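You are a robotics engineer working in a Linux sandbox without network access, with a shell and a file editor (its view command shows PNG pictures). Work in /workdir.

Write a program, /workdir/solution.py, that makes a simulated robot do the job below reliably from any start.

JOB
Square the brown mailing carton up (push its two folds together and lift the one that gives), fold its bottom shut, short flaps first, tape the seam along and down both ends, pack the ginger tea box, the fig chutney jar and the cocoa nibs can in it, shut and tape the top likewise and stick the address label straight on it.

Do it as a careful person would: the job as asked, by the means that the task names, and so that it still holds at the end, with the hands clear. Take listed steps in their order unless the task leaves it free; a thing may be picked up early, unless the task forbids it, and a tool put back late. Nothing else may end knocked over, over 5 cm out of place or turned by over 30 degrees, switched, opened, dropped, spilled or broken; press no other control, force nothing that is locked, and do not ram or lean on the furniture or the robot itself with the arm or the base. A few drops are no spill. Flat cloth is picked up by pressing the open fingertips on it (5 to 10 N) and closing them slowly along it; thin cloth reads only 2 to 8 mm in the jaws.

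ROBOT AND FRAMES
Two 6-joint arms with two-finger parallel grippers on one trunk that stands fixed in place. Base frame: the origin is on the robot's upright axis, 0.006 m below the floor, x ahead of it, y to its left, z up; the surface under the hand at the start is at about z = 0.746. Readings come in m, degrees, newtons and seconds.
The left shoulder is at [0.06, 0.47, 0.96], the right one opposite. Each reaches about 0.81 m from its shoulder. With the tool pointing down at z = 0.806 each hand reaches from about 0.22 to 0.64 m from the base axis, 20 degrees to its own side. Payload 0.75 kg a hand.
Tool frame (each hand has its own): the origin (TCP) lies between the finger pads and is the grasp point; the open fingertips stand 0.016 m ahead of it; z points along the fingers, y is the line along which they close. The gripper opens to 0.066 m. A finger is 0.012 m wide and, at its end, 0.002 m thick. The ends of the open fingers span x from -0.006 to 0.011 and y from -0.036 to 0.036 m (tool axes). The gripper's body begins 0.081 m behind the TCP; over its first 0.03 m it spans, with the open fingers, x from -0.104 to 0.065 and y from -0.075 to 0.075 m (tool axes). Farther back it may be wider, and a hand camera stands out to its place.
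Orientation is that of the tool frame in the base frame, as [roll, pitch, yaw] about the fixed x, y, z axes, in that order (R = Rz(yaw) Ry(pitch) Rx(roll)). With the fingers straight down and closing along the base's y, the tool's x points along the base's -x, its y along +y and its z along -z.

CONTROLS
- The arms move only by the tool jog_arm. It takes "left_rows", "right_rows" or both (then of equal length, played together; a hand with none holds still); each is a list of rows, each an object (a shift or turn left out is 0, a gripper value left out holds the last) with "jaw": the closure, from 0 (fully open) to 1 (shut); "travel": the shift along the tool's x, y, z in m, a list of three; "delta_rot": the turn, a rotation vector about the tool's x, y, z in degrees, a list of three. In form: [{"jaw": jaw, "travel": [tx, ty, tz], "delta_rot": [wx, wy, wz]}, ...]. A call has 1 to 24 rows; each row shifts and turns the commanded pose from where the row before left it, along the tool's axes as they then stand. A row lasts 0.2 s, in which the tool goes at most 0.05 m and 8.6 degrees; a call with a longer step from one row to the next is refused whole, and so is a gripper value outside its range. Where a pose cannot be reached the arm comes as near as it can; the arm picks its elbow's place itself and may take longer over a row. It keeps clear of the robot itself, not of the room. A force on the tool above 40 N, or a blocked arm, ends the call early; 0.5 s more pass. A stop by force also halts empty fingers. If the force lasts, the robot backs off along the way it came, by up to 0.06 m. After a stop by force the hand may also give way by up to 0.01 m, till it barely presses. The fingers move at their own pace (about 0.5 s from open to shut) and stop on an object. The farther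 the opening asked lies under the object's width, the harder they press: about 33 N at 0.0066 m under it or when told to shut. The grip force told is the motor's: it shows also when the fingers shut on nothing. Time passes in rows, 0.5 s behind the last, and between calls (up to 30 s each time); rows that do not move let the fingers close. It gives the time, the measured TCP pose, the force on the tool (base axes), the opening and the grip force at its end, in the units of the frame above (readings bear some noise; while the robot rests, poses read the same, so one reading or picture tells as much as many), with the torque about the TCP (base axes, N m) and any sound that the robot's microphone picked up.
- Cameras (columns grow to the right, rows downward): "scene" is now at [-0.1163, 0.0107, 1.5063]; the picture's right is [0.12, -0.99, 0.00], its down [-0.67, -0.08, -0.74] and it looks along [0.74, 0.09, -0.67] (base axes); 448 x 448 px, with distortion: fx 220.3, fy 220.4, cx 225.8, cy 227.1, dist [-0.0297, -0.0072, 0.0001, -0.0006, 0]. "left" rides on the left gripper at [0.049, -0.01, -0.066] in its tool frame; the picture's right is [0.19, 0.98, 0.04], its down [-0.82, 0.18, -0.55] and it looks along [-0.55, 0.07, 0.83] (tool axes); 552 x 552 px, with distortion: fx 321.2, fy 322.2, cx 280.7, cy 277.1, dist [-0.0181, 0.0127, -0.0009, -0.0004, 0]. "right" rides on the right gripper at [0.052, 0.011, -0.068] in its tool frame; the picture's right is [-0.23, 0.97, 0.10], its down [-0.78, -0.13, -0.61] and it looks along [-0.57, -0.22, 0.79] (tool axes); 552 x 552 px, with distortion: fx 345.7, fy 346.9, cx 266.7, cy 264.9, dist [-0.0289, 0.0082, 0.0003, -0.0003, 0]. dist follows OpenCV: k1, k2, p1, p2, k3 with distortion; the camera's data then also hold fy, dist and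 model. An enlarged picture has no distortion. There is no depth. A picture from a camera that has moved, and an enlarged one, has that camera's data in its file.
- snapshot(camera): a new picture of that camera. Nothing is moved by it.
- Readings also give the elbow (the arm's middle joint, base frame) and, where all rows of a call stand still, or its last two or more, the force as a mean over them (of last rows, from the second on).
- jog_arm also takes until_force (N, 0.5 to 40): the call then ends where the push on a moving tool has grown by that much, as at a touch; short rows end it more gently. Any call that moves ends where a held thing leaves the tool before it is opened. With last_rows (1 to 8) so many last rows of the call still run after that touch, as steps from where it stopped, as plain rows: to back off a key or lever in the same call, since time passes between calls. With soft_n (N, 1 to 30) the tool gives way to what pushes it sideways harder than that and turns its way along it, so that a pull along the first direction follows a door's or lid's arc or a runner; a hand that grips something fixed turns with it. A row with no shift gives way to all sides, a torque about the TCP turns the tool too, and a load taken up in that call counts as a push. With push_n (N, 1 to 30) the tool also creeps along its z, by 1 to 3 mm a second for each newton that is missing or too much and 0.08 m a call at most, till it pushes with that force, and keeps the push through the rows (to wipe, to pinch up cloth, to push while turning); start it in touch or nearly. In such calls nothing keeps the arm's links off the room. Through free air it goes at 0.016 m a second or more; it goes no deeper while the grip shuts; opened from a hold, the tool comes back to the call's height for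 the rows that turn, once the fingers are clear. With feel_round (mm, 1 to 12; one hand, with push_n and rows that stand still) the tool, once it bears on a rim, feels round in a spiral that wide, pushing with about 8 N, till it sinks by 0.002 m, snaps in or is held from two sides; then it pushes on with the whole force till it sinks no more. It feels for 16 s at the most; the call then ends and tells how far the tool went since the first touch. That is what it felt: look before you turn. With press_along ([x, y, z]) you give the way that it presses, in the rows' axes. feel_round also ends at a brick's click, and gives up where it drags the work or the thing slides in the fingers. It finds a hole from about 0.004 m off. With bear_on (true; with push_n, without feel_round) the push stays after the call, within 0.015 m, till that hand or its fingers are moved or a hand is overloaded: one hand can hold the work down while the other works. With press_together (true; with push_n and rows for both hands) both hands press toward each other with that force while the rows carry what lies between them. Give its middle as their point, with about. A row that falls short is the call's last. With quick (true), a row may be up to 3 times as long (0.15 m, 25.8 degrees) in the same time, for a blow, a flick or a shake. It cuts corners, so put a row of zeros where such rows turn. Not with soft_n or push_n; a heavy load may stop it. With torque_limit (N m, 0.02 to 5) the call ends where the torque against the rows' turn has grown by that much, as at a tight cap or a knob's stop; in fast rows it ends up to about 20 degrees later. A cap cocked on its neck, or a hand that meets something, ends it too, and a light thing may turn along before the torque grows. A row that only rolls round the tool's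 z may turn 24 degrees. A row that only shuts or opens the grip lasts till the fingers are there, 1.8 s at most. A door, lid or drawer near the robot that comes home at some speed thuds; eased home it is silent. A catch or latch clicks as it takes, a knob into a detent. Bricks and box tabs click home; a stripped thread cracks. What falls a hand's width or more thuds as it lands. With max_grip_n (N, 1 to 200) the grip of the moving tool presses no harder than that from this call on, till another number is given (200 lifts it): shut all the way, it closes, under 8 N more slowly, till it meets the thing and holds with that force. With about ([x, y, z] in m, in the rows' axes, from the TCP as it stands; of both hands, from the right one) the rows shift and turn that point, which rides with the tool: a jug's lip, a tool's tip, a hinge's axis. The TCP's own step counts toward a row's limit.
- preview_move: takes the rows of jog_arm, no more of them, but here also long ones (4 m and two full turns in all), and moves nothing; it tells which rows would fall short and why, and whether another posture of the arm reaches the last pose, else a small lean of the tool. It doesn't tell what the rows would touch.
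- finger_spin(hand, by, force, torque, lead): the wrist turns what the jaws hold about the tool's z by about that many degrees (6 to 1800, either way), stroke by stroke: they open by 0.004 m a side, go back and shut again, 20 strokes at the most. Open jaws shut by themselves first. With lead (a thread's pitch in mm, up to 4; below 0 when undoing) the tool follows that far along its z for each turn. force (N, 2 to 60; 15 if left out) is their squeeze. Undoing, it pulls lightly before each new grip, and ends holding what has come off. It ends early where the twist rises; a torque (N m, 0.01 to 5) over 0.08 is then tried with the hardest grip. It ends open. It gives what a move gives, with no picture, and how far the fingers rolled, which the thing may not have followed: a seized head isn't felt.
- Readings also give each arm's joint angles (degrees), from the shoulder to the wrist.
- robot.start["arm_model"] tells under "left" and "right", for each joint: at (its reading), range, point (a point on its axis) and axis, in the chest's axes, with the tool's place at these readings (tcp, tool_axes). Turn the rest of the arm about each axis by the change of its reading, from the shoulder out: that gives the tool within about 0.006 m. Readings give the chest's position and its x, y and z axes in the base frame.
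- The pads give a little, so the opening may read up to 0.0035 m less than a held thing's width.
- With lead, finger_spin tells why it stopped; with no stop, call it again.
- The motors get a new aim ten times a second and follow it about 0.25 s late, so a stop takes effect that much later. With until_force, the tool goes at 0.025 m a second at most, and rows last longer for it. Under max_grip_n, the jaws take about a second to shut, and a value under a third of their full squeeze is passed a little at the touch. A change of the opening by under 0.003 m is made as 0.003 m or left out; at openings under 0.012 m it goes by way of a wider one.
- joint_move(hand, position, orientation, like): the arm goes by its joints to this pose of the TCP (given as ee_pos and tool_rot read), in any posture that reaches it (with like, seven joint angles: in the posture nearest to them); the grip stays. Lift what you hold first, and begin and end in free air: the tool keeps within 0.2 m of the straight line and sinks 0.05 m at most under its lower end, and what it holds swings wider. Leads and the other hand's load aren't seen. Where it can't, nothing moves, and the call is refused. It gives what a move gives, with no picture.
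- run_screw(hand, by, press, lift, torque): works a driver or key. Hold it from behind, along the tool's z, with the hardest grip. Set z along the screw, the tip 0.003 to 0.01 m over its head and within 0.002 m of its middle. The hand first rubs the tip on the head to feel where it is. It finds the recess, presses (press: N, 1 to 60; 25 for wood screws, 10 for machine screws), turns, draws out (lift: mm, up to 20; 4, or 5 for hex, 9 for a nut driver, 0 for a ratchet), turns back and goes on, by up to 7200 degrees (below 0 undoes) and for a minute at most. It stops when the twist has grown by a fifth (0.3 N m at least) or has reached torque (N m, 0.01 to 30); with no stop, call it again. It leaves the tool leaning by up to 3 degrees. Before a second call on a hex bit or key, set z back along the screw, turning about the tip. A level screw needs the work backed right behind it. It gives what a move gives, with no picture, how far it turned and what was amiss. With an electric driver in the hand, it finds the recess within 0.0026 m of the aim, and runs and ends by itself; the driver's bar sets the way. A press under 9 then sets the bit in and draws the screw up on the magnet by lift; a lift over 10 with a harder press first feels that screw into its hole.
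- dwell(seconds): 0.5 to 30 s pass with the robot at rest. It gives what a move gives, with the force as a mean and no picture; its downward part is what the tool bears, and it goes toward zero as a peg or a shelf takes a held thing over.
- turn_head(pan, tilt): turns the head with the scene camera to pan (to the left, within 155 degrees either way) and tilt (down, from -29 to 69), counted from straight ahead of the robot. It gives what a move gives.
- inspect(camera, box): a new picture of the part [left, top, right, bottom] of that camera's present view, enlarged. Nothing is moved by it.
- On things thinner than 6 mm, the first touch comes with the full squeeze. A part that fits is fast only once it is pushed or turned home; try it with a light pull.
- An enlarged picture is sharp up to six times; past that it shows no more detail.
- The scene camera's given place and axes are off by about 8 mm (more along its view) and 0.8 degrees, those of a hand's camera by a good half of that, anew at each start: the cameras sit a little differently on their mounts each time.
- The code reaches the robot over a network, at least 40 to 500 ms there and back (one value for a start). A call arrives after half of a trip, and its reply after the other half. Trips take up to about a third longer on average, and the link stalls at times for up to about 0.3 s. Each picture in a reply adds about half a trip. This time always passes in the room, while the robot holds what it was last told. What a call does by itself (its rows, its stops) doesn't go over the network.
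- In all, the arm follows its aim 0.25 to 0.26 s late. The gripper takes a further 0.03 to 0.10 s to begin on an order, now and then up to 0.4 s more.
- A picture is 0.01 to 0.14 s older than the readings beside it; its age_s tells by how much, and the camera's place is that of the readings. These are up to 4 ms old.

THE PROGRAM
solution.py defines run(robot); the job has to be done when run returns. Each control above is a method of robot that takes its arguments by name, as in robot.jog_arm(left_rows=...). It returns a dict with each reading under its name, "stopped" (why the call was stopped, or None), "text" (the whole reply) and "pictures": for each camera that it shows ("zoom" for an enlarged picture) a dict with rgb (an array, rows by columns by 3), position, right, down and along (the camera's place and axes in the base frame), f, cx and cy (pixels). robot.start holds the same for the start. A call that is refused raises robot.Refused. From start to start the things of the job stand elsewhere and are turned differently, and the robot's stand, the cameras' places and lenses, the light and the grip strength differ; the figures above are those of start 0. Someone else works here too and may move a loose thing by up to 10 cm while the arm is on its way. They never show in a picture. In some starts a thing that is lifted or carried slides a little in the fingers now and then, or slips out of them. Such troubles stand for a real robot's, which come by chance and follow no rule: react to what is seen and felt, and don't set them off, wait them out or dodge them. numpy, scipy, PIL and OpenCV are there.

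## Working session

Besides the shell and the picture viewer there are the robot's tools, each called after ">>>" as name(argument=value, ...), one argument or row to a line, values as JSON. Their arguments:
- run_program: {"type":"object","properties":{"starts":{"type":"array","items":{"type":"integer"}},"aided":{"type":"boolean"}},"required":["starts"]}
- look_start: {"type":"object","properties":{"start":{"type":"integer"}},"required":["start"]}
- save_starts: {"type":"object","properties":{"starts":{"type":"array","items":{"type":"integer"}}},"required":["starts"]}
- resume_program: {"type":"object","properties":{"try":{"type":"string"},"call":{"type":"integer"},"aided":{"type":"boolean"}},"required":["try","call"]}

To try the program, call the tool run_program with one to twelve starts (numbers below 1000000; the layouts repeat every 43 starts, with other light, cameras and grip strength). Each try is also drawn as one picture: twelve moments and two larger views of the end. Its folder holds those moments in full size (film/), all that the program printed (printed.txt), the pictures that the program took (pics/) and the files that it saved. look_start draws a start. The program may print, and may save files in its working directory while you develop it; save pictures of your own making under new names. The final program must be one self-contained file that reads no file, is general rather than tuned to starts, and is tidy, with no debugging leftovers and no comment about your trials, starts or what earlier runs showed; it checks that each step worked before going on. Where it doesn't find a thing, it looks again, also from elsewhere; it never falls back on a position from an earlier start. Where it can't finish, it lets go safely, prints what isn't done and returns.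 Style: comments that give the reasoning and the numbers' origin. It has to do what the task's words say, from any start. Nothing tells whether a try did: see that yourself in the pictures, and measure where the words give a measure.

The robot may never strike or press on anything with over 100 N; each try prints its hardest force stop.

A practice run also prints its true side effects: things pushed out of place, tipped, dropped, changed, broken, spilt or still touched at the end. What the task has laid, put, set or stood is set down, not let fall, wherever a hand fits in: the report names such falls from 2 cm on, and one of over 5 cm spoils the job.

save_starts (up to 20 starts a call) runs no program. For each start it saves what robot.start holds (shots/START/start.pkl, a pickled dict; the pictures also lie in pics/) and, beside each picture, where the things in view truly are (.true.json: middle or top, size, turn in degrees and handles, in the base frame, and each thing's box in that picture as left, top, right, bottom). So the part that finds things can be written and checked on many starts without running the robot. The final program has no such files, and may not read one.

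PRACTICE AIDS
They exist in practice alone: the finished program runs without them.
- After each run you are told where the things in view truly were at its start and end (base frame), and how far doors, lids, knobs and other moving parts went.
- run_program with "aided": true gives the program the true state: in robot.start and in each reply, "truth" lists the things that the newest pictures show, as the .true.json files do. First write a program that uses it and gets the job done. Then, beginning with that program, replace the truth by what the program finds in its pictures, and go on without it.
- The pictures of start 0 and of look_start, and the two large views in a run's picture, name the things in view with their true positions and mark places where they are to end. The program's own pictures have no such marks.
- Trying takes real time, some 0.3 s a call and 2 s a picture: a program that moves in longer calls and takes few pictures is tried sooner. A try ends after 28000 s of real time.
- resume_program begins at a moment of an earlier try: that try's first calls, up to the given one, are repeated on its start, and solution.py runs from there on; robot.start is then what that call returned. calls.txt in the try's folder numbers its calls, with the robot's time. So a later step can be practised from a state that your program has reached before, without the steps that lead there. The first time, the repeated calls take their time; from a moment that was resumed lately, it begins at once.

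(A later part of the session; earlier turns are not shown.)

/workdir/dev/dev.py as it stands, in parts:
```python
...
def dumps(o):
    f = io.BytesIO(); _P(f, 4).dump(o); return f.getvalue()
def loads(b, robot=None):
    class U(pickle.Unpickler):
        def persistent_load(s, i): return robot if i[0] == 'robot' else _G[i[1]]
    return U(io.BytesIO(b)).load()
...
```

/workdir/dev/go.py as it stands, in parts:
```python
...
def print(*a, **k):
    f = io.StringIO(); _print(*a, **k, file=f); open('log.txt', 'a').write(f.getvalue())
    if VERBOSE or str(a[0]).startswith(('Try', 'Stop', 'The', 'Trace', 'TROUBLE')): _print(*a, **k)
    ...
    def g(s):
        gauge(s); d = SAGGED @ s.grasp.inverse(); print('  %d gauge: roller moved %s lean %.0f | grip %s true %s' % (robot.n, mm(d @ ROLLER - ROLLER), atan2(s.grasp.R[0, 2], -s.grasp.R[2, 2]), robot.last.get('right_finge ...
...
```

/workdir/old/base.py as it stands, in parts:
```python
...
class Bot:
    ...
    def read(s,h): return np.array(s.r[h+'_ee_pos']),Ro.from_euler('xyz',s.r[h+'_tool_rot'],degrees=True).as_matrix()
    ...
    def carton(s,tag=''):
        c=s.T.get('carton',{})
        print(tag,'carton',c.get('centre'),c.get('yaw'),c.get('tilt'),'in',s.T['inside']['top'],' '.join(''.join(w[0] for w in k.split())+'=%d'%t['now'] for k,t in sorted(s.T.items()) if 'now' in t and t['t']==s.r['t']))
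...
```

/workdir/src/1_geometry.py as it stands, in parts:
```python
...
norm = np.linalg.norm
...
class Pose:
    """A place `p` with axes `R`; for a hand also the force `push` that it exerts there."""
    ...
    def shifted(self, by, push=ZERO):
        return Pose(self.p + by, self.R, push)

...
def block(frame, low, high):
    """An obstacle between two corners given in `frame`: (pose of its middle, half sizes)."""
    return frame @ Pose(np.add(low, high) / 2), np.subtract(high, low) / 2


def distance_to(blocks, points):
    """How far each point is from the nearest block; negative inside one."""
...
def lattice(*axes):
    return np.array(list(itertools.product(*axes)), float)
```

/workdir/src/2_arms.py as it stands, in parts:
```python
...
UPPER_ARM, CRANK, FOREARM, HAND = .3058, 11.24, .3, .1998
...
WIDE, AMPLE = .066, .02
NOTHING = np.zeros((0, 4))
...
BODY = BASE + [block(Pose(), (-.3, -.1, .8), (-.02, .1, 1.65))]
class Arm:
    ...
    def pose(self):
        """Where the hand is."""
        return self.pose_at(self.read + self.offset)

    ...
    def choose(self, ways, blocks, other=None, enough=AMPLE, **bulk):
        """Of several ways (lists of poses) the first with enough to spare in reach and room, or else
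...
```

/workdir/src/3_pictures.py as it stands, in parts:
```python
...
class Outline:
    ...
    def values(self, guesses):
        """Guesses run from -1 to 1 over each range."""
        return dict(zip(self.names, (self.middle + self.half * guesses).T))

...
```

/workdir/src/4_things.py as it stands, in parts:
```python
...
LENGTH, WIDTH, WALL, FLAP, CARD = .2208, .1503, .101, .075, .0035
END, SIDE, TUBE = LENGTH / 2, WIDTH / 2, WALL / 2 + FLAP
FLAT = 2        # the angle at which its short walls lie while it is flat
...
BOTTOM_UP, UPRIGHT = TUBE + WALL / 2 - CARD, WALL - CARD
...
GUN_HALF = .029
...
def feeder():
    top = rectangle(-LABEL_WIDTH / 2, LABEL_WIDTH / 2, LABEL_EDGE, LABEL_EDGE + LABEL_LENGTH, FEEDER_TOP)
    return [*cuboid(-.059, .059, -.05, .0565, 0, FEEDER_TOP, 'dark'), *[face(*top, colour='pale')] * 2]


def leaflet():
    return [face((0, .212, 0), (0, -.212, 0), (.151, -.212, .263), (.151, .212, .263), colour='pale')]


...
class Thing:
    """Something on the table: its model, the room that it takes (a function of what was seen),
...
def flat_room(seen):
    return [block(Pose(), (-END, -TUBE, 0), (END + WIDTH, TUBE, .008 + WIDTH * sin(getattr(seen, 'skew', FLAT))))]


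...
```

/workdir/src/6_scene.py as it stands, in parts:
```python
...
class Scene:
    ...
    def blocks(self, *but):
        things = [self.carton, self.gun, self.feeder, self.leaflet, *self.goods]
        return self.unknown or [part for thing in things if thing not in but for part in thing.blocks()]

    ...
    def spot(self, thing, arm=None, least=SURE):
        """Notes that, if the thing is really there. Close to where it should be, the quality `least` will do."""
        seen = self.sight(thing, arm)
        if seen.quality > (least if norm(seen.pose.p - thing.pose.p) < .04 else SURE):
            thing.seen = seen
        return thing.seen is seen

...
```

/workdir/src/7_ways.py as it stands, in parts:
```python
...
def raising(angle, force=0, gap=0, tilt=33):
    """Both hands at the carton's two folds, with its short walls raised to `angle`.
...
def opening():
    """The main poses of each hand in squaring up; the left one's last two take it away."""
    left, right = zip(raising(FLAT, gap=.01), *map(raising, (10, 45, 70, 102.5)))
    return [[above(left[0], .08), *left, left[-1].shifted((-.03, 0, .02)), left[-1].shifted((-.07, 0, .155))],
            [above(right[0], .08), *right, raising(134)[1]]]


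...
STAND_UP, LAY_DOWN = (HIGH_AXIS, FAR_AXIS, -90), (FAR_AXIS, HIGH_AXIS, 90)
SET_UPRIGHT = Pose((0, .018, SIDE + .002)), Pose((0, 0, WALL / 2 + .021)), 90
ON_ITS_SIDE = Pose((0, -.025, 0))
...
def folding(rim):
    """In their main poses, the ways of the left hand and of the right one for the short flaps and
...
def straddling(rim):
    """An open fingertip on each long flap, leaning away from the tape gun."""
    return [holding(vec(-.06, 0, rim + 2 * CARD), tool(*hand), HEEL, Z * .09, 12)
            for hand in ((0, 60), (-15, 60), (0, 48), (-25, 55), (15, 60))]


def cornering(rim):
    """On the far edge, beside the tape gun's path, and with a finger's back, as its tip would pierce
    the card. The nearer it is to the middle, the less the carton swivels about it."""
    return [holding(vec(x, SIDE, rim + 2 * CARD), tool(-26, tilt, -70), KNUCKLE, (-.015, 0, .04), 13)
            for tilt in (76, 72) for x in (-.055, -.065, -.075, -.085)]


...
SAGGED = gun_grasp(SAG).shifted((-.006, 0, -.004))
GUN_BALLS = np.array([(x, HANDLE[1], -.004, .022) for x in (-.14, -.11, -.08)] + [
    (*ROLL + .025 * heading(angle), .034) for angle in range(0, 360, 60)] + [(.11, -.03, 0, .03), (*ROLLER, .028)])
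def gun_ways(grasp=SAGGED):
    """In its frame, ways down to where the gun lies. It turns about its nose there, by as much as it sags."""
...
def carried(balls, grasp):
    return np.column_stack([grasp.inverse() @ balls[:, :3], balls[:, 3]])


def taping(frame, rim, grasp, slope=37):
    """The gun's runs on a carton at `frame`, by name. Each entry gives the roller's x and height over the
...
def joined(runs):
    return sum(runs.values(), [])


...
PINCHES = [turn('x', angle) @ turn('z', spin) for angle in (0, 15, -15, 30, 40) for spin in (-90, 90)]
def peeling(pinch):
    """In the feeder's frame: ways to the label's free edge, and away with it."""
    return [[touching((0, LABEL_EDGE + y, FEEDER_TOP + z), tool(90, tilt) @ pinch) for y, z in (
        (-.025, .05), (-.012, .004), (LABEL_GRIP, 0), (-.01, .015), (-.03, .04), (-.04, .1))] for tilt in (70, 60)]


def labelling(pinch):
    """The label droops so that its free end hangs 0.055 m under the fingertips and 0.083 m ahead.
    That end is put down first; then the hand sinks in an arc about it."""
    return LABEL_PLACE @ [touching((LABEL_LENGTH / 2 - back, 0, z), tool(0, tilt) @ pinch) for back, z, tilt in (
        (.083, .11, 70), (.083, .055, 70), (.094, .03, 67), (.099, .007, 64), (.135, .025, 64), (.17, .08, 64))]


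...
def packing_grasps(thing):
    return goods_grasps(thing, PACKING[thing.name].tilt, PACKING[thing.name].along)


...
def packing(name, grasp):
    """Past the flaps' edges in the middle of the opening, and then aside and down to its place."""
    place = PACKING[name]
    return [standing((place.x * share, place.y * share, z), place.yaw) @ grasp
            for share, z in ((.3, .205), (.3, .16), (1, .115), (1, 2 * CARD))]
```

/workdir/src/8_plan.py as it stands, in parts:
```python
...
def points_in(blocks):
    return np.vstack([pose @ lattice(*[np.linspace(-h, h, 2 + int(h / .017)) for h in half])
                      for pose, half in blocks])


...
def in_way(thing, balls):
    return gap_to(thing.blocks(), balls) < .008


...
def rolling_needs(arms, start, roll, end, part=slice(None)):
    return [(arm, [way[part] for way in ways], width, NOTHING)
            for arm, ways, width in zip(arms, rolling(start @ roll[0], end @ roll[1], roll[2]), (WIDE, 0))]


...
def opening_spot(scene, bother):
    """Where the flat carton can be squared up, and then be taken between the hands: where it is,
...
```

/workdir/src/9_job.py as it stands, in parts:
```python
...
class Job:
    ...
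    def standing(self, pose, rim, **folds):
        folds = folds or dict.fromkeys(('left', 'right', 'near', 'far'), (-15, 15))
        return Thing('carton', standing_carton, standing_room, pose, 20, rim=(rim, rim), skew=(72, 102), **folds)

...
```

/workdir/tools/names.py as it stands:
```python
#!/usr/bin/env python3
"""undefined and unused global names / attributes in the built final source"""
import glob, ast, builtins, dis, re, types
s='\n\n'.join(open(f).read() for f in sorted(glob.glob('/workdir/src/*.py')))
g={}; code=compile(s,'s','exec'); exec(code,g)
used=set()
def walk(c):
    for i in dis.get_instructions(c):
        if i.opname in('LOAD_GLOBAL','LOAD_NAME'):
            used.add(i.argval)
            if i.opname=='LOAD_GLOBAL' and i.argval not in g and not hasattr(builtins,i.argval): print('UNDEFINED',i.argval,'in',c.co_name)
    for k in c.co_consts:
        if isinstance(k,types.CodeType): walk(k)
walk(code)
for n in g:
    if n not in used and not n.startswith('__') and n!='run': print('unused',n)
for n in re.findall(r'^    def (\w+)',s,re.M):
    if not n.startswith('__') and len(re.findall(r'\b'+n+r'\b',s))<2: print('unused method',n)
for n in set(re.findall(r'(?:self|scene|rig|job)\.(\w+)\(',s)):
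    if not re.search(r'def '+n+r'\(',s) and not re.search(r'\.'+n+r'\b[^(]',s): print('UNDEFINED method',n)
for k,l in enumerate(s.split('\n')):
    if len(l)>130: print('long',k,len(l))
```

```bash
cd /workdir; cat dev/go.py; cat tools/x.sh; cat tools/mk.sh; grep -n "TROUBLE" runs/114_*/log.txt | grep -v start25
```

```text
FITS = []; OUT = []; _print = print; _run = run
def print(*a, **k):
    f = io.StringIO(); _print(*a, **k, file=f); open('log.txt', 'a').write(f.getvalue())
    if VERBOSE or str(a[0]).startswith(('Try', 'Stop', 'The', 'Trace', 'TROUBLE')): _print(*a, **k)
def fp(p): return '(%.3f %.3f %.0f)' % (*p.p[:2], p.yaw)
def carton_truth(robot):
    T = robot.T; c = T['carton']; o = 'true tilt %s yaw %s ' % (c['tilt'], c['yaw'])
    if 'back wall' in T: o += 'mid %s ' % np.round((vec(*c['centre']) + T['back wall']['centre']) / 2, 3)
    return o + ' '.join('%s=%.0f' % (''.join(w[0] for w in k.split()), t['now']) for k, t in sorted(T.items()) if 'now' in t and t['n'] >= robot.n - 1)
def instrument(robot):
    look, fit, enter = Scene.look, Outline.fit, Job.enter
    def f(s, views):
        r = fit(s, views)
        if s.half[0] < .2 and not _G.get('DRY'):
            for i, v in enumerate(views):
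                cv2.imwrite('fit%03d_%s.jpg' % (robot.n, s.model.__name__), drawn(s, v)[..., ::-1]); v.__dict__.pop('edges', 0); v.__dict__.pop('tints', 0)
            if r.quality < .76: FITS.append((robot.n, s.model, s.frame, {k: (m - h, m + h) for k, m, h in zip(s.names, s.middle, s.half)}, views, dict(robot.T)))
        return r
    def l(s, thing, frame, *a, **k):
        r = look(s, thing, frame, *a, **k)
        o = '  %d look %s%s q%.2f %s moved %s %s' % (robot.n, thing.model.__name__, '(hand)' * bool(k.get('arm')), r.quality, fp(r.pose), mm(r.pose.p - frame.p)[:2], ' '.join('%s=%.3g' % (n, getattr(r, n)) for n in thing.sizes if np.ptp(thing.sizes[n])))
        try:
            if thing.name == 'carton': o += '\n        ' + carton_truth(robot)
            elif thing.name == 'label': t = robot.T['address label']; o += ' true %s %s %s' % (t['centre'], t['yaw'], t['foot_top_z'])
            else: p, y, z = truth_of(robot.T, thing.name); o += ' err %s %.0f %s' % (mm(r.pose.p - p)[:2], wrapped(r.pose.yaw - y, 180) * bool(thing.turned), z or '')
        except KeyError: pass
        print(o); return r
    def e(s, arm, ways, width=None, touched=(), enough=AMPLE):
        c = arm.choose(ways, BODY + s.scene.blocks(*touched), enough=enough, width=width)
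        if c.margin < .012 or VERBOSE: print('  %d enter %s %.3f #%d %s %s' % (robot.n, arm.side, c.margin, ways.index(c.way), np.round(c.path[0]), [f.name for f in traceback.extract_stack()][-3:-1]))
        return enter(s, arm, ways, width, touched, enough)
    Scene.look, Outline.fit, Job.enter = l, f, e
    gauge, roll_tape, spot = Job.gauge_gun, Job.roll_tape, best_spot
    def g(s):
        gauge(s); d = SAGGED @ s.grasp.inverse(); print('  %d gauge: roller moved %s lean %.0f | grip %s true %s' % (robot.n, mm(d @ ROLLER - ROLLER), atan2(s.grasp.R[0, 2], -s.grasp.R[2, 2]), robot.last.get('right_finger_force'), gun_truth(s)))
    def rt(s, run, *a, **k):
        try: d = None; r = roll_tape(s, run, *a, **k); d = s.notches if r else None; return r
        finally:
            o = ''
            s.scene.zoom(s.right.pose.p + .17 * lattice(*[(-1, 1)] * 3) - .1 * Z); o = gun_truth(s)
            print('  %d rolled %s harder %s' % (robot.n, mm(s.scene.carton.pose.inverse() @ (s.right.pose @ s.right.point)), d), o, 'w%.1f' % (1000 * s.right.width))
    def b(scene, *a):
        t = time.process_time(); r = spot(scene, *a); print('  spot %s %.3f %s %.0fs' % (fp(r.pose), r.margin, [g.name[:3] for g in scene.goods + [scene.gun] if in_way(g, r.balls)], time.process_time() - t)); return r
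    Job.gauge_gun, Job.roll_tape, _G['best_spot'] = g, rt, b
    grip, felt = Job.grip, Arm.felt
    def fe(s, d):
        r = 9 if _G.get('DRY') else felt(s, d); j = _G['JOB']; j.scene.zoom(s.pose.p + .17 * lattice(*[(-1, 1)] * 3) - .1 * Z)
        print('      at', gun_truth(j)); print('  %d felt %.1f' % (robot.n, r)); return r
    Arm.felt = fe
    def gr(s, arm, thing, *a):
        print('  %d grip %s off %s' % (robot.n, arm.side, mm(arm.pose.p - arm.aim.p)), end=' ')
        try: grip(s, arm, thing, *a)
        finally: print('width %.1f' % (1000 * arm.width))
    Job.grip = gr
    down = Scene.taped_down
    def td(s): r = down(s); print('  %d taped down %.3f' % (robot.n, r)); return 1 if _G.get('DRY') else r
    Scene.taped_down = td
    if _G.get('DRY'): dry_patch(robot)
def dry_patch(robot):
    Scene.sight = lambda s, thing, arm=None: SimpleNamespace(**{**vars(thing.seen), 'quality': 1})
    Outline.fit = lambda s, v: SimpleNamespace(pose=s.frame, quality=float(s.frame.p[1] < -.08), **{k: v for k, v in s.values(0 * s.half).items() if k not in ('x', 'y', 'yaw')})
    Job.grip = lambda s, arm, thing, w, f: s.rig.jaws(arm, w, f)
    strip = Job.lay_strip; Job.lay_strip = lambda s: strip(s) or True
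    see, count = Job.see_flaps, itertools.count()
    def sf(s): r = see(s); r.near = r.far = 50 * bool(next(count) % 3); return r
    Job.see_flaps = sf
    jaws = Rig.jaws; Rig.jaws = lambda s, arm, w, *a: jaws(s, arm, max(w, arm.width) if len(arm.load) else w, *a); _G['TRIES'] = 1
def run(robot):
    global traceback; import traceback, zlib
    robot = Spy(robot); first = 0
    if 'STATE' in _G: job, robot.n, robot.T, first = loads(zlib.decompress(base64.b64decode(STATE)), robot)
    else: job = Job(robot)
    if _G.get('DRY'):
        if not first:
            job.scene = loads(open('/tmp/scene%s.pkl' % robot._r.st, 'rb').read(), robot); job.rig = job.scene.rig; job.left, job.right = job.rig.arms; first = 1; job.scene.widen_table()
        for a in job.rig.arms: robot._r.q[a.side] = a.motors; robot._r.cmd[a.side] = a.as_told(a.motors); robot._r.w[a.side] = a.width
    instrument(robot); _G['JOB'] = job
    if 'before' in _G: before(job, robot)
    def traced(step):
        try: step()
        except Trouble as e: print('TROUBLE n=%d %s: %s' % (robot.n, ' '.join(f.name for f in traceback.extract_tb(e.__traceback__)[1:] if len(f.name) > 2), e)); raise
    k = name = None
    try:
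        for k, (name, step) in list(enumerate(job.stages(), -1))[first + bool(first):LAST + 2]:
            print('== %d %s n=%d t=%.0f' % (k, name, robot.n, robot.t)); job.persist(lambda: traced(step), TRIES)
            open('ck%02d_%d.pkl' % (k + 1, robot.n), 'wb').write(dumps((job, robot.n, robot.T, k + 1)))
        if 'extra' in _G: extra(job, robot)
        print('The end')
    except Trouble as e: print('Stopped in', k, name)
    except Exception: print(traceback.format_exc())
    open('fits.pkl', 'wb').write(dumps(FITS)); pickle.dump(LOG, open('log.pkl', 'wb'))
LAST = 99; TRIES = 5; VERBOSE = 'STATE' in _G
#!/bin/bash
# x.sh checkpoint [LAST] < extra code: dev build with extra code, and a dry run
cd /workdir; (cat dev/go.py; echo "LAST = ${2:-99}"; cat) > /tmp/x.py; tools/mk.sh /tmp/x.py $1; OMP_NUM_THREADS=1 tools/dry.py 16 | tail -${3:-3}
#!/bin/bash
# mk.sh [dev script] [checkpoint]: builds solution.py; without arguments the final program
cd /workdir; python3 - "$@" <<'P'
import sys,glob,base64,zlib
s='\n\n'.join(open(f).read().strip('\n')+'\n' for f in sorted(glob.glob('src/*.py')))
if len(sys.argv)>1:
    s+=open('dev/dev.py').read()
    if len(sys.argv)>2: s+="\nSTATE=%r\n"%base64.b64encode(zlib.compress(open(sys.argv[2],'rb').read())).decode()
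    s+=open(sys.argv[1]).read()
open('solution.py','w').write(s)
P
python3 -m py_compile solution.py
tools/names.py
runs/114_start21/log.txt:124:TROUBLE n=262 pack bring pick trace _logged_play play: a move was stopped: stopped in row 7 (left hand): the held thing left the tool; the commanded pose is now the measured one
runs/114_start22/log.txt:48:TROUBLE n=129 square_up make_room clear bring put_down enter: the right hand has no room or no reach for its way
runs/114_start22/log.txt:59:TROUBLE n=150 square_up make_room clear bring put_down enter: the right hand has no room or no reach for its way
runs/114_start22/log.txt:70:TROUBLE n=169 square_up make_room clear bring put_down enter: the right hand has no room or no reach for its way
runs/114_start22/log.txt:208:TROUBLE n=437 tape take_gun hover: the tape gun does not stay in one place
runs/114_start27/log.txt:42:TROUBLE n=134 square_up make_room drag trace: the left arm cannot reach along its way
runs/114_start27/log.txt:55:TROUBLE n=154 square_up both trace _logged_play play: a move was stopped: stopped in row 9 (right hand): the force on the tool passed its limit at 40 N (the readings are from after the stop); the commanded pose is now the measured one
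runs/114_start27/log.txt:152:TROUBLE n=340 pack bring pick trace _logged_play play: a move was stopped: stopped in row 8 (left hand): the held thing left the tool; the commanded pose is now the measured one
runs/114_start29/log.txt:101:TROUBLE n=228 tape: the tape does not run along the seam and down both ends
```

```bash
cd /workdir; sed -n 8,100p runs/114_start22/log.txt | cut -c1-170; sed -n 195,215p runs/114_start22/log.txt | cut -c1-170
```

```text
== 0 find the things n=54 t=134
  56 look leaflet q0.93 (0.678 -0.407 -16) moved [-2 -1]  err [-3 -6] -0 
  60 look flat_carton q0.89 (0.486 -0.339 -107) moved [-1  0] 
        true tilt 0 yaw -107.0 mid [ 0.468 -0.408  0.756] bbf=0 btf=0 bw=178 rbf=-0
  61 look tape_gun q0.81 (0.413 -0.730 40) moved [0 1]  err [-5 -7] 2 
  62 look feeder q0.85 (0.618 -0.034 -119) moved [0 0]  err [-1 -4] -2 
  63 look tea_box q0.94 (0.340 -0.002 -107) moved [0 0] length=0.0911 width=0.0421 height=0.056 err [ 2 -2] 1 [0.09, 0.043, 0.06]
  64 look can q0.95 (0.479 -0.038 -90) moved [-3  0] width=0.0503 height=0.0706 err [ 0 -4] -0 [0.05, 0.05, 0.076]
  65 look jar q0.91 (0.466 -0.127 -90) moved [0 0] width=0.052 height=0.0666 err [-2 -3] -0 [0.052, 0.052, 0.066]
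== 1 square the carton up n=66 t=134
  67 look flat_carton q0.90 (0.486 -0.339 -107) moved [0 0] 
        true tilt 0 yaw -107.0 mid [ 0.468 -0.408  0.756] bbf=0 btf=0 bw=178 rbf=-0
  spot (0.395 -0.207 -72) 0.003 ['gin', 'coc', 'fig'] 4s
  spot (0.381 -0.189 -97) 0.013 ['gin', 'coc', 'fig'] 2s
  69 look tape_gun(hand) q0.73 (0.409 -0.729 38) moved [-4  1]  err [-9 -6] -0 
  70 grip right off [ 0 -1 -1] width 22.0
  77 gauge: roller moved [ 0  0 -5] lean 38 | grip 32.5 true h[  1  -1 -10] slope 108 side -13 roller [ 95 -91 185] wall [-39   3]
  83 look tape_gun(hand) q0.73 (0.411 -0.752 40) moved [-2  2]  err [-10  -4] -1 
  87 look tea_box(hand) q0.96 (0.338 -0.000 -109) moved [-2  2] length=0.0876 width=0.0424 height=0.0618 err [0 0] -1 [0.09, 0.043, 0.06]
  89 look tea_box(hand) q0.93 (0.338 0.001 -109) moved [0 1] length=0.0937 width=0.0426 height=0.0593 err [0 1] -1 [0.09, 0.043, 0.06]
  90 grip left off [-1  1  0] width 42.0
  99 look tea_box(hand) q0.95 (0.401 0.164 62) moved [1 4] length=0.0885 width=0.0423 height=0.0613 err [ 1 -3] -1 [0.09, 0.043, 0.06]
  100 enter right 0.010 #4 [48. 38. 62. -3. 70. 19.] ['pick', 'hover']
  103 look can(hand) q0.97 (0.480 -0.037 -90) moved [1 1] width=0.0529 height=0.0739 err [ 1 -3] -0 [0.05, 0.05, 0.076]
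  105 look can(hand) q0.01 (0.460 -0.037 -90) moved [-20   0] width=0.0577 height=0.0743 err [ -8 -68] -0 [0.05, 0.05, 0.076]
  105 enter right 0.010 #3 [52. 45. 50. -8. 79. 53.] ['pick', 'hover']
  107 look can(hand) q-0.03 (0.479 -0.021 -90) moved [-1 16] width=0.0517 height=0.0723 err [ 11 -52] -0 [0.05, 0.05, 0.076]
  108 look can q0.94 (0.470 0.028 -90) moved [-10  65] width=0.0516 height=0.075 err [ 2 -3] -0 [0.05, 0.05, 0.076]
  109 look can q0.95 (0.468 0.027 -90) moved [-1  0] width=0.0503 height=0.0741 err [ 0 -4] -0 [0.05, 0.05, 0.076]
  109 enter right 0.004 #5 [ 50.  50.  41.   2.  80. -11.] ['pick', 'hover']
  111 look can(hand) q0.98 (0.469 0.029 -90) moved [0 1] width=0.0531 height=0.0739 err [ 1 -2] -0 [0.05, 0.05, 0.076]
  113 look can(hand) q0.90 (0.471 0.031 -90) moved [2 3] width=0.0562 height=0.069 err [3 0] -0 [0.05, 0.05, 0.076]
  114 grip right off [-1 -1  0] width 49.6
  116 enter right 0.009 #0 [29. 48. 44.  0. 78. -0.] ['bring', 'put_down']
  121 look can(hand) q0.97 (0.621 -0.164 29) moved [ 1 -4] width=0.0529 height=0.0742 err [ 0 -4] -0 [0.05, 0.05, 0.076]
  122 enter right 0.011 #1 [ 54.  51.  42. -22.  96. 113.] ['pick', 'hover']
  124 look jar(hand) q0.92 (0.467 -0.127 -90) moved [1 0] width=0.0527 height=0.0659 err [-1 -3] -0 [0.052, 0.052, 0.066]
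  126 look jar(hand) q0.82 (0.467 -0.127 -90) moved [0 0] width=0.0514 height=0.0667 err [-1 -3] -0 [0.052, 0.052, 0.066]
  127 grip right off [ 0 -2  0] width 43.2
  129 enter right -0.013 #0 [54. 53. 38. -0. 65.  0.] ['bring', 'put_down']
TROUBLE n=129 square_up make_room clear bring put_down enter: the right hand has no room or no reach for its way
Trying again, as the right hand has no room or no reach for its way.
  133 enter right 0.011 #0 [ 54.  51.  42. -22.  96. 113.] ['let_go', 'put_down']
  141 look flat_carton q0.90 (0.486 -0.340 -107) moved [0 0] 
        true tilt 0 yaw -107.0 mid [ 0.468 -0.408  0.756] bbf=0 btf=0 bw=178 rbf=-0
  spot (0.381 -0.190 -97) 0.013 ['fig'] 1s
  142 enter right 0.011 #1 [ 54.  51.  42. -22.  96. 113.] ['pick', 'hover']
  145 look jar(hand) q0.92 (0.467 -0.126 -90) moved [0 1] width=0.0524 height=0.0661 err [-1 -3] -0 [0.052, 0.052, 0.066]
  147 look jar(hand) q0.83 (0.467 -0.125 -90) moved [0 1] width=0.0516 height=0.068 err [-1 -2] -0 [0.052, 0.052, 0.066]
  148 grip right off [ 0 -2 -3] width 43.2
  150 enter right -0.013 #0 [54. 53. 38. -0. 65.  0.] ['bring', 'put_down']
TROUBLE n=150 square_up make_room clear bring put_down enter: the right hand has no room or no reach for its way
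Trying again, as the right hand has no room or no reach for its way.
  153 enter right 0.010 #0 [ 54.  51.  42. -22.  97. 113.] ['let_go', 'put_down']
  160 look flat_carton q0.89 (0.486 -0.339 -107) moved [0 1] 
        true tilt 0 yaw -107.0 mid [ 0.468 -0.408  0.756] bbf=0 btf=0 bw=178 rbf=-0
  spot (0.381 -0.189 -97) 0.013 ['fig'] 1s
  161 enter right 0.010 #1 [ 54.  51.  42. -22.  97. 113.] ['pick', 'hover']
  164 look jar(hand) q0.90 (0.466 -0.127 -90) moved [-1 -2] width=0.0521 height=0.064 err [ 0 -4] -0 [0.052, 0.052, 0.066]
  166 look jar(hand) q0.82 (0.466 -0.128 -90) moved [0 0] width=0.0526 height=0.064 err [ 0 -5] -0 [0.052, 0.052, 0.066]
  167 grip right off [ 0 -1 -1] width 42.4
  169 enter right -0.013 #0 [54. 53. 38. -0. 65.  0.] ['bring', 'put_down']
TROUBLE n=169 square_up make_room clear bring put_down enter: the right hand has no room or no reach for its way
Trying again, as the right hand has no room or no reach for its way.
  172 enter right 0.012 #0 [ 54.  51.  43. -22.  96. 113.] ['let_go', 'put_down']
  179 look flat_carton q0.89 (0.486 -0.340 -107) moved [ 0 -1] 
        true tilt 0 yaw -107.0 mid [ 0.468 -0.408  0.756] bbf=0 btf=0 bw=178 rbf=-0
  spot (0.381 -0.205 -90) 0.013 ['fig'] 1s
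  183 look jar(hand) q0.91 (0.465 -0.125 -90) moved [-1  2] width=0.0523 height=0.0661 err [-1 -4] -0 [0.052, 0.052, 0.066]
  185 look jar(hand) q0.94 (0.465 -0.124 -90) moved [0 1] width=0.051 height=0.0679 err [-1 -3] -0 [0.052, 0.052, 0.066]
  186 grip right off [0 0 1] width 43.2
  194 look jar(hand) q0.90 (0.277 -0.600 -31) moved [-3  0] width=0.0533 height=0.064 err [-4 -3] -0 [0.052, 0.052, 0.066]
  197 look flat_carton q0.88 (0.486 -0.339 -107) moved [0 1] 
        true tilt 0 yaw -107.0 mid [ 0.468 -0.408  0.756] bbf=0 btf=0 bw=178 fbf=0 ftf=0 lbf=0 ltf=0 lw=2 rtf=-0 rw=2
  202 look flat_carton q0.30 (0.362 -0.201 -98) moved [-19   4] 
        true tilt 0 yaw -106.0 mid [ 0.336 -0.271  0.756] bw=178 rbf=-0
  203 look flat_carton q0.88 (0.354 -0.201 -106) moved [-27   4] 
        true tilt 0 yaw -106.0 mid [ 0.336 -0.271  0.756] bw=178
  204 look flat_carton q0.88 (0.354 -0.201 -106) moved [0 0] 
        true tilt 0 yaw -106.0 mid [ 0.336 -0.271  0.756] bw=178
  spot (0.354 -0.201 -90) 0.013 [] 0s
  207 look flat_carton q0.86 (0.354 -0.201 -106) moved [0 0] 
        true tilt 0 yaw -106.0 mid [ 0.336 -0.271  0.756] bbf=0 btf=0 bw=178 fbf=0 ftf=0 lbf=0 ltf=0 lw=2
  210 look flat_carton q0.88 (0.352 -0.199 -91) moved [-2  3] 
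        true tilt 0 yaw -90.0 mid [ 0.354 -0.271  0.756] bbf=0 btf=0 bw=178 fbf=0 ftf=0 lbf=0 ltf=0 lw=2
  spot (0.352 -0.199 -91) 0.013 [] 0s
  214 look flat_carton q0.89 (0.352 -0.199 -90) moved [1 0] 
        true tilt 0 yaw -90.0 mid [ 0.354 -0.271  0.756] bbf=0 btf=0 bw=178 fbf=0 ftf=0 lbf=0 ltf=0 lw=2
  223 look lying_carton q0.82 (0.354 -0.208 -90) moved [2 3] skew=87.7
        true tilt 0 yaw -90.0 mid [ 0.356 -0.211  0.828] bbf=0 btf=0 bw=92 fbf=0 ftf=0 lbf=-0 ltf=-0 lw=88 rbf=-0 rtf=-0 rw=88
== 2 stand it up n=223 t=509
  227 look lying_carton q0.83 (0.354 -0.208 -90) moved [0 0] skew=87.6
        true tilt 0 yaw -90.0 mid [ 0.356 -0.211  0.828] bbf=0 btf=0 bw=92 ftf=0 lbf=-0 ltf=-0 lw=88 rbf=-0 rtf=-0 rw=88
  423 look standing_carton q0.85 (0.392 -0.209 -72) moved [3 1] skew=92.2 near=46 far=43.6
        true tilt 90 yaw -70.0 mid [ 0.394 -0.207  0.801] bbf=90 btf=50 bw=90 fbf=90 ftf=46 lbf=90 ltf=87 lw=90 rbf=90 rtf=87 rw=90
== 11 tape the top n=423 t=1013
  424 look standing_carton q0.85 (0.391 -0.209 -71) moved [ 0 -1] skew=92.6 near=47.6 far=43.2
        true tilt 90 yaw -70.0 mid [ 0.394 -0.207  0.801] bbf=90 btf=50 bw=90 fbf=90 ftf=46 lbf=90 ltf=87 lw=90 rtf=87
  427 look tape_gun(hand) q0.66 (0.398 -0.744 37) moved [-2  1]  err [-14   0] -3 
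  428 look tape_gun q0.74 (0.406 -0.751 42) moved [ 6 -6]  err [-6 -7] 2 
  429 look tape_gun q0.78 (0.407 -0.751 42) moved [1 1]  err [-5 -7] 2 
  431 look tape_gun(hand) q0.69 (0.399 -0.745 38) moved [-8  5]  err [-13  -1] -2 
  433 look tape_gun(hand) q0.66 (0.396 -0.737 34) moved [-3  8]  err [-16   7] -6 
  434 look tape_gun q0.74 (0.406 -0.751 42) moved [ 7 -6]  err [-6 -7] 2 
  435 look tape_gun q0.78 (0.405 -0.751 42) moved [0 0]  err [-7 -7] 2 
  437 look tape_gun(hand) q0.71 (0.400 -0.746 37) moved [-5  5]  err [-12  -2] -3 
TROUBLE n=437 tape take_gun hover: the tape gun does not stay in one place
Trying again, as the tape gun does not stay in one place.
  445 look standing_carton q0.85 (0.391 -0.209 -71) moved [-1  0] skew=92.6 near=50.1 far=43
        true tilt 90 yaw -70.0 mid [ 0.394 -0.207  0.801] 
  447 look tape_gun(hand) q0.77 (0.402 -0.751 40) moved [ 2 -5]  err [-10  -7] -0 
  448 grip right off [-3  2 -2] width 21.6
  455 gauge: roller moved [0 0 0] lean 36 | grip 33.0 true h[ 3  0 -7] slope 112 side -1 roller [179 -85 184] wall [-113    1]
  457 look standing_carton q0.85 (0.391 -0.209 -71) moved [0 0] skew=92.4 near=47.2 far=44.4
```

```bash
cd /workdir; sed -n 8,70p runs/114_start27/log.txt | cut -c1-170
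```

```text
== 0 find the things n=54 t=136
  56 look leaflet q0.93 (0.595 -0.140 -0) moved [-1 -1]  err [-2 -7] -0 
  60 look flat_carton q0.91 (0.377 -0.110 -98) moved [0 0] 
        true tilt 0 yaw -98.0 mid [ 0.368 -0.18   0.746] 
  61 look tape_gun q0.82 (0.398 -0.543 20) moved [0 0]  err [-7 -4] 1 
  62 look feeder q0.88 (0.483 0.159 -61) moved [ 0 -1]  err [ 1 -6] -1 
  63 look tea_box q0.94 (0.254 0.090 -175) moved [3 1] length=0.0891 width=0.0435 height=0.056 err [ 3 -3] -0 [0.09, 0.043, 0.06]
  64 look can q0.98 (0.329 0.185 -90) moved [-1 -1] width=0.0552 height=0.0716 err [ 1 -4] -0 [0.055, 0.055, 0.073]
  65 look jar q0.85 (0.350 0.111 -90) moved [-3 -1] width=0.0525 height=0.0662 err [ 0 -5] 0 [0.052, 0.052, 0.066]
== 1 square the carton up n=66 t=136
  67 look flat_carton q0.91 (0.377 -0.110 -98) moved [0 0] 
        true tilt 0 yaw -98.0 mid [ 0.368 -0.18   0.746] 
  spot (0.365 -0.177 -68) 0.003 ['gin', 'coc', 'fig'] 8s
  spot (0.377 -0.200 -90) 0.013 ['tap'] 1s
  69 look tape_gun(hand) q0.81 (0.396 -0.544 19) moved [-3  0]  err [-9 -5] -0 
  70 grip right off [ 1 -4  1] width 22.0
  77 gauge: roller moved [  1   0 -12] lean 39 | grip 28.4 true h[ 3 -1 -9] slope 110 side -9 roller [288  39 185] wall [-38   0]
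  83 look tape_gun(hand) q0.80 (0.478 -0.615 19) moved [4 3]  err [-7 -6] -1 
  87 look can(hand) q0.95 (0.330 0.182 -90) moved [ 1 -3] width=0.0587 height=0.0691 err [ 2 -7] -0 [0.055, 0.055, 0.073]
  89 look can(hand) q0.81 (0.330 0.179 -90) moved [ 0 -2] width=0.0573 height=0.0675 err [  2 -10] -0 [0.055, 0.055, 0.073]
  90 grip left off [-1  2 -1] width 54.2
  92 enter left 0.011 #155 [-48.  41.  64.  16.  56. -42.] ['bring', 'put_down']
  98 look can(hand) q0.95 (0.538 0.044 -13) moved [-2  4] width=0.0579 height=0.0702 err [ 3 -4] -0 [0.055, 0.055, 0.073]
  102 look jar(hand) q0.93 (0.351 0.112 -90) moved [1 1] width=0.0521 height=0.0666 err [ 1 -4] 0 [0.052, 0.052, 0.066]
  104 look jar(hand) q0.86 (0.351 0.112 -90) moved [0 0] width=0.052 height=0.0672 err [ 1 -4] 0 [0.052, 0.052, 0.066]
  105 grip right off [ 0 -2 -3] width 43.5
  107 enter right 0.009 #0 [  3.  11. 112.   0.  33.  -0.] ['bring', 'put_down']
  113 look jar(hand) q0.92 (0.559 -0.442 3) moved [-1 -2] width=0.0524 height=0.0658 err [-3 -5] -0 [0.052, 0.052, 0.066]
  117 look tea_box(hand) q0.93 (0.253 0.090 -175) moved [-1  0] length=0.0862 width=0.0422 height=0.0639 err [ 2 -3] -0 [0.09, 0.043, 0.06]
  119 look tea_box(hand) q0.93 (0.255 0.090 -175) moved [2 0] length=0.088 width=0.0414 height=0.0638 err [ 4 -3] -0 [0.09, 0.043, 0.06]
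  120 grip left off [-1 -1  1] width 42.3
  129 look tea_box(hand) q0.94 (0.279 0.257 74) moved [-1 -3] length=0.0863 width=0.0423 height=0.0637 err [ 1 -5] -0 [0.09, 0.043, 0.06]
  133 look flat_carton q0.88 (0.377 -0.110 -98) moved [0 0] 
        true tilt 0 yaw -98.0 mid [ 0.368 -0.18   0.746] bbf=0 btf=0 bw=178 fbf=0 ftf=0 lbf=0 ltf=0 lw=2
TROUBLE n=134 square_up make_room drag trace: the left arm cannot reach along its way
Trying again, as the left arm cannot reach along its way.
  141 look flat_carton q0.92 (0.377 -0.111 -98) moved [ 0 -1] 
        true tilt 0 yaw -98.0 mid [ 0.368 -0.182  0.746] 
  spot (0.362 -0.111 -76) 0.013 [] 0s
  144 look flat_carton q0.89 (0.377 -0.111 -98) moved [0 0] 
        true tilt 0 yaw -98.0 mid [ 0.368 -0.182  0.746] bbf=0 btf=0 bw=178 fbf=0 ftf=0 lbf=0 ltf=0 lw=2
  147 look flat_carton q0.90 (0.359 -0.110 -76) moved [-3  1] 
        true tilt 0 yaw -76.0 mid [ 0.378 -0.178  0.746] bbf=0 btf=0 bw=178 fbf=0 ftf=0 lbf=0 ltf=0 lw=2
  spot (0.359 -0.110 -76) 0.013 [] 0s
  150 look flat_carton q0.91 (0.360 -0.110 -77) moved [1 0] 
        true tilt 0 yaw -76.0 mid [ 0.378 -0.178  0.746] bbf=0 btf=0 bw=178 fbf=0 ftf=0 lbf=0 ltf=0 lw=2
   TXT 154 stopped in row 9 (right hand): the force on the tool passed its limit at 40 N (the readings are from after the stop); the commanded pose is now the measured on
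TROUBLE n=154 square_up both trace _logged_play play: a move was stopped: stopped in row 9 (right hand): the force on the tool passed its limit at 40 N (the readings are 
Trying again, as a move was stopped: stopped in row 9 (right hand): the force on the tool passed its limit at 40 N (the readings are from after the stop); the commanded p
  161 look flat_carton q0.92 (0.360 -0.107 -76) moved [1 3] skew=2
        true tilt 0 yaw -76.0 mid [ 0.379 -0.176  0.746] 
  spot (0.360 -0.107 -76) 0.013 [] 0s
  164 look flat_carton q0.91 (0.361 -0.107 -77) moved [1 0] skew=2
        true tilt 0 yaw -76.0 mid [ 0.379 -0.176  0.746] bbf=0 btf=0 bw=178 fbf=0 ftf=-0 lbf=0 ltf=0 lw=2
  174 look lying_carton q0.85 (0.364 -0.117 -76) moved [0 2] skew=87.4
        true tilt 0 yaw -76.0 mid [ 0.365 -0.118  0.819] bbf=0 btf=0 bw=93 fbf=0 ftf=0 lbf=0 ltf=1 lw=87 rbf=0 rtf=0 rw=87
== 2 stand it up n=174 t=452
  177 look lying_carton q0.85 (0.363 -0.117 -77) moved [0 0] skew=87.3
        true tilt 0 yaw -76.0 mid [ 0.365 -0.118  0.819] bbf=0 btf=0 bw=93 lbf=0 ltf=1 lw=87 rbf=0 rtf=0 rw=87
  183 look standing_carton q0.86 (0.361 -0.178 -67) moved [-4 -1] skew=87.4 left=-0.547 right=-1.58 near=-0.337 far=-2.01
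        true tilt 90 yaw -66.0 mid [ 0.364 -0.174  0.867] bbf=0 btf=1 bw=94 fbf=0 lbf=0 ltf=1 lw=86 rbf=0 rtf=0 rw=86
== 3 fold the bottom shut n=183 t=474
  184 look standing_carton q0.87 (0.361 -0.178 -67) moved [0 0] skew=87.4 near=-0.253 far=-4.52
```

```bash
cd /workdir; cat > /tmp/l25.py <<'E'
exec(open('/workdir/tools/lab.py').read())
job,n,T,k=loads(open('runs/114_start25/ck00_54.pkl','rb').read(),None)
s=job.scene; print(s.table,s.top[:,0].round(2).tolist())
for k,t in T.items():
    if 'wall' not in k and 'flap' not in k: print(k,t.get('centre'),t.get('yaw'),t.get('size'))
z=s.table
s.carton.seen.pose=standing((.273,-.315,z),-104.5)
s.leaflet=Thing('leaflet', leaflet, leaflet_room, standing((.446,-.409,z),-22), 30)
s.gun=Thing('tape gun', tape_gun, gun_room, standing((.139,-.701,z+GUN_HALF),-12), 180)
s.feeder=Thing('label feeder', feeder, feeder_room, standing((.431,-.042,z),-108), 80)
s.goods=[Thing('ginger tea box', tea_box, goods_room, standing((.218,-.007,z),-90), 90,length=(.078, .094), width=(.04, .05), height=(.056, .064)),
 Thing('cocoa nibs can', can, goods_room, standing((.319,.062,z),0), None, width=(.048, .06), height=(.067, .078)),
 Thing('fig chutney jar', jar, goods_room, standing((.271,-.036,z),0), None, width=(.05, .054), height=(.064, .068))]
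s.unknown=[]
print([round(job.right.choose([s.gun.pose@w],BODY,width=WIDE).margin,3) for w in gun_ways()])
pickle.dump(dumps(job),open('/tmp/job25.pkl','wb'))
for f in (working_spot,lambda s:opening_spot(s,.005)):
    try: r=f(s); print(r.pose.p,r.pose.yaw,r.margin,[g.name for g in s.goods+[s.gun] if in_way(g,r.balls)])
    except Trouble as e: print(e)
E
python /tmp/l25.py; python - <<'E'
import cv2,glob,numpy as np
f=sorted(glob.glob('/workdir/runs/114_start25/pics/*_zoom.png'))
cv2.imwrite('/tmp/m.png',np.hstack([cv2.resize(cv2.imread(x),(500,500)) for x in f[:3]]))
E
```

```text
0.7505186185454503 [[0.7400000095367432, -0.17000000178813934], [0.7200000286102295, -0.07999999821186066], [0.6200000047683716, 0.10000000149011612], [0.5600000023841858, 0.17000000178813934], [0.33000001311302185, 0.23999999463558197], [0.25999999046325684, 0.25999999046325684], [0.23999999463558197, 0.23999999463558197], [0.23999999463558197, -0.49000000953674316], [0.25999999046325684, -0.550000011920929], [0.27000001072883606, -0.550000011920929], [0.33000001311302185, -0.5099999904632568]]
carton [0.276, -0.325, 0.747] -104.0 [0.22, 0.101, 0.004]
ginger tea box [0.218, -0.007, 0.777] -91.0 [0.079, 0.045, 0.065]
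inside None -104.0 [0.208, 0.138]
fig chutney jar [0.271, -0.036, 0.778] -108.0 [0.052, 0.052, 0.066]
cocoa nibs can [0.319, 0.062, 0.784] -81.0 [0.054, 0.054, 0.077]
address label [0.406, -0.034, 0.82] -107.0 [0.076, 0.114, 0.0]
label feeder [0.431, -0.042, 0.782] -107.0 [0.12, 0.118, 0.075]
leaflet [0.535, -0.447, 0.878] -112.0 [0.42, 0.193, 0.265]
red tape gun [0.139, -0.701, 0.774] -12.0 [0.307, 0.125, 0.058]
airlock tray [0.526, 0.071, 0.576] -15.0 [0.17, 0.22, 0.033]
[np.float64(0.011), np.float64(0.018), 0.02, 0.02, 0.02]
there is no spot with room enough to work on the carton
there is no spot with room enough to work on the carton
```

View /tmp/m.png

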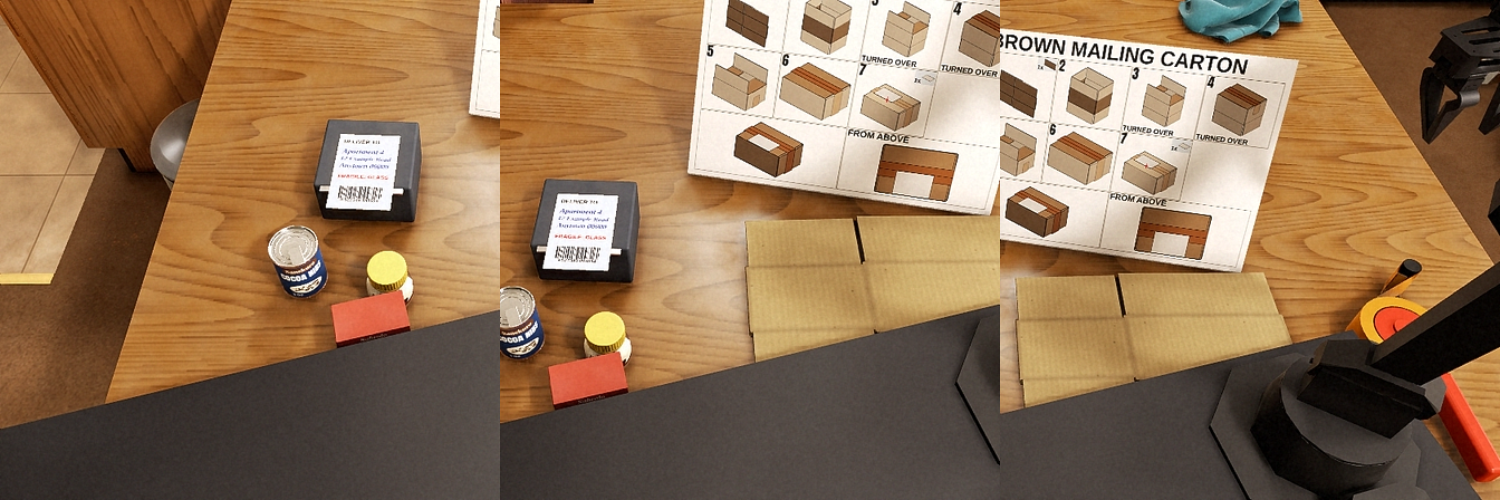

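```bash
cd /workdir; cat > /tmp/l25b.py <<'E'
exec(open('/workdir/tools/lab.py').read())
job=loads(pickle.load(open('/tmp/job25.pkl','rb')),None); s=job.scene
s.top=cv2.convexHull(np.float32([(0.1,.3),(.9,.1),(.7,-1),(0,-.85)]))
left,right=arms=job.rig.arms
grasp,needs,names=SAGGED,[],[]
for rim in (BOTTOM_UP, UPRIGHT):
    needs += [(right, [joined(taping(Pose(), rim, grasp))], .022, carried(GUN_BALLS, grasp)),(left, cornering(rim), 0, NOTHING), (left, straddling(rim), WIDE, NOTHING)]
    needs += [(arm, ways, WIDE, NOTHING) for arm, ways in zip(arms * 2, folding(rim))]
    names+='tape corner straddle fL fR farL backR'.split()
needs += rolling_needs(arms, Pose(), STAND_UP, Pose(), slice(-5, None))
needs += rolling_needs(arms, Pose(), LAY_DOWN, ON_ITS_SIDE) + rolling_needs(arms, ON_ITS_SIDE, SET_UPRIGHT, Pose())
needs += [(right, [packing(good.name, packing_grasps(good)[0])], WIDE, NOTHING) for good in s.goods]
needs += [(left, [labelling(PINCHES[0])], 0, NOTHING)]
names+='suL suR ldL ldR upL upR p1 p2 p3 label'.split()
body=points_in([block(Pose(), (-END, -SIDE - .02, 0), (END, TUBE - .015, .18))])
def ev(spot,fixed,least):
    pts=spot@body; m={'fixed':distance_to(fixed,pts).min()+.01,'body':distance_to(BODY,pts[body[:,2]>.02]).min()}
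    for n,(arm,ways,w,load) in zip(names,needs):
        if min(m.values())<least: break
        m[n+'2'*(n in m)]=arm.choose(spot@ways,BODY+fixed,enough=.008,width=w,load=load).margin
    return m
F,L=s.feeder.pose,s.leaflet.pose
for df,dl in (((0,0),0),((.028,.028),0),((0,.04),0),((.04,0),0),((.028,.028),.04),((.08,.08),0)):
    fixed=s.feeder.blocks(F.shifted((*df,0)))+s.leaflet.blocks(L@Pose(X*dl)); best=(-1,)
    for x,y,yaw in lattice(np.arange(.29,.41,.015),np.arange(-.29,-.12,.01),range(-100,-60,4)):
        m=ev(standing((x,y,s.table),yaw),fixed,best[0])
        if min(m.values())>best[0]: best=min(m.values()),x,y,yaw,m
    print(df,dl,np.round(best[:4],3),{k:round(v*1000) for k,v in best[4].items() if v<.005})
E
time python /tmp/l25b.py
```

```text
(0, 0) 0 [ -0.011   0.305  -0.25  -80.   ] {'farL': 2, 'corner2': -11, 'ldL': 5, 'upL': 0}
(0.028, 0.028) 0 [ -0.001   0.32   -0.24  -76.   ] {'corner2': -1, 'suR': 0, 'ldL': 5, 'ldR': 0, 'upL': 0, 'upR': 4, 'label': 3}
(0, 0.04) 0 [ -0.      0.305  -0.24  -80.   ] {'corner2': 0, 'ldL': 5, 'upL': 0}
(0.04, 0) 0 [ -0.009   0.32   -0.26  -76.   ] {'farL': -1, 'corner2': -9, 'suR': -4, 'ldL': 5, 'ldR': -4, 'upL': 0, 'upR': -3, 'label': 3}
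(0.028, 0.028) 0.04 [ -0.001   0.32   -0.25  -76.   ] {'corner2': -1, 'ldL': 5, 'upL': 0, 'label': 3}
(0.08, 0.08) 0 [  0.002   0.32   -0.23  -80.   ] {'tape': 2}
real	0m21.297s
user	0m21.344s
sys	0m0.060s
```

```bash
cd /workdir; cat > /tmp/l25c.py <<'E'
exec(open('/workdir/tools/lab.py').read())
job=loads(pickle.load(open('/tmp/job25.pkl','rb')),None); s=job.scene
s.top=cv2.convexHull(np.float32([(0.1,.3),(.9,.1),(.7,-1),(0,-.85)]))
left,right=arms=job.rig.arms
needs = [(arm, [way], WIDE, NOTHING) for arm, way in zip(arms, opening())]
needs += rolling_needs(arms, Pose(X * .015), STAND_UP, Pose(), slice(4))
names='oL oR rL rR'.split()
body=points_in(flat_room(None)+[block(Pose(), (-END - .06, -TUBE, .05), (END + WIDTH, TUBE, WIDTH))])
def ev(spot,fixed,least):
    pts=spot@body; m={'fixed':distance_to(fixed,pts).min()+.01,'body':distance_to(BODY,pts[body[:,2]>.02]).min()}
    for n,(arm,ways,w,load) in zip(names,needs):
        if min(m.values())<least: break
        m[n+'2'*(n in m)]=arm.choose(spot@ways,BODY+fixed,enough=.008,width=w,load=load).margin
    return m
F,L=s.feeder.pose,s.leaflet.pose
for df,dl in (((0,0),0),((.028,.028),0),((0,.04),0),((.04,0),0),((0,0),.04),((.028,.028),.04),((.08,.08),0)):
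    fixed=s.feeder.blocks(F.shifted((*df,0)))+s.leaflet.blocks(L@Pose(X*dl)); best=(-1,)
    for x,y,yaw in lattice(np.arange(.29,.41,.01),np.arange(-.35,-.1,.015),range(-116,-70,4)):
        m=ev(standing((x,y,s.table),yaw),fixed,best[0])
        if min(m.values())>best[0]: best=min(m.values()),x,y,yaw,m
    sp=standing((*best[1:3],s.table),best[3])
    print(df,dl,np.round(best[:4],3),{k:round(v*1000) for k,v in best[4].items() if v<.01},norm(sp @ raising(FLAT)[1] @ (-HAND * Z) - arms[1].shoulder.p))
print([round(left.choose(F@peeling(p),BODY,width=.03).margin,3) for p in PINCHES])
E
time python /tmp/l25c.py
```

```text
(0, 0) 0 [ -0.015   0.3    -0.17  -88.   ] {'fixed': -15, 'body': -13, 'oL': -14} 0.26546673718484537
(0.028, 0.028) 0 [ -0.01    0.31   -0.275 -92.   ] {'fixed': -10, 'body': -7, 'oL': -8} 0.3002186098110605
(0, 0.04) 0 [ -0.013   0.3    -0.26  -88.   ] {'fixed': -9, 'body': -13, 'oL': -7, 'rL': 8} 0.304818651286688
(0.04, 0) 0 [ -0.005   0.31   -0.185 -88.   ] {'fixed': -5, 'body': -3, 'oL': 8} 0.27971624518105664
(0, 0) 0.04 [ -0.014   0.3    -0.29  -88.   ] {'fixed': 10, 'body': -13, 'oL': -14, 'rL': 7} 0.3224825846136885
(0.028, 0.028) 0.04 [ -0.003   0.31   -0.275 -88.   ] {'fixed': 8, 'body': -3, 'oL': -2} 0.32153226811450314
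(0.08, 0.08) 0 [  0.007   0.32   -0.14  -88.   ] {'fixed': 8, 'body': 7} 0.27766626131208627
[np.float64(0.019), np.float64(0.019), 0.02, 0.02, np.float64(0.015), np.float64(0.014), 0.02, 0.02, 0.02, 0.02]
real	0m9.343s
user	0m9.493s
sys	0m0.052s
```

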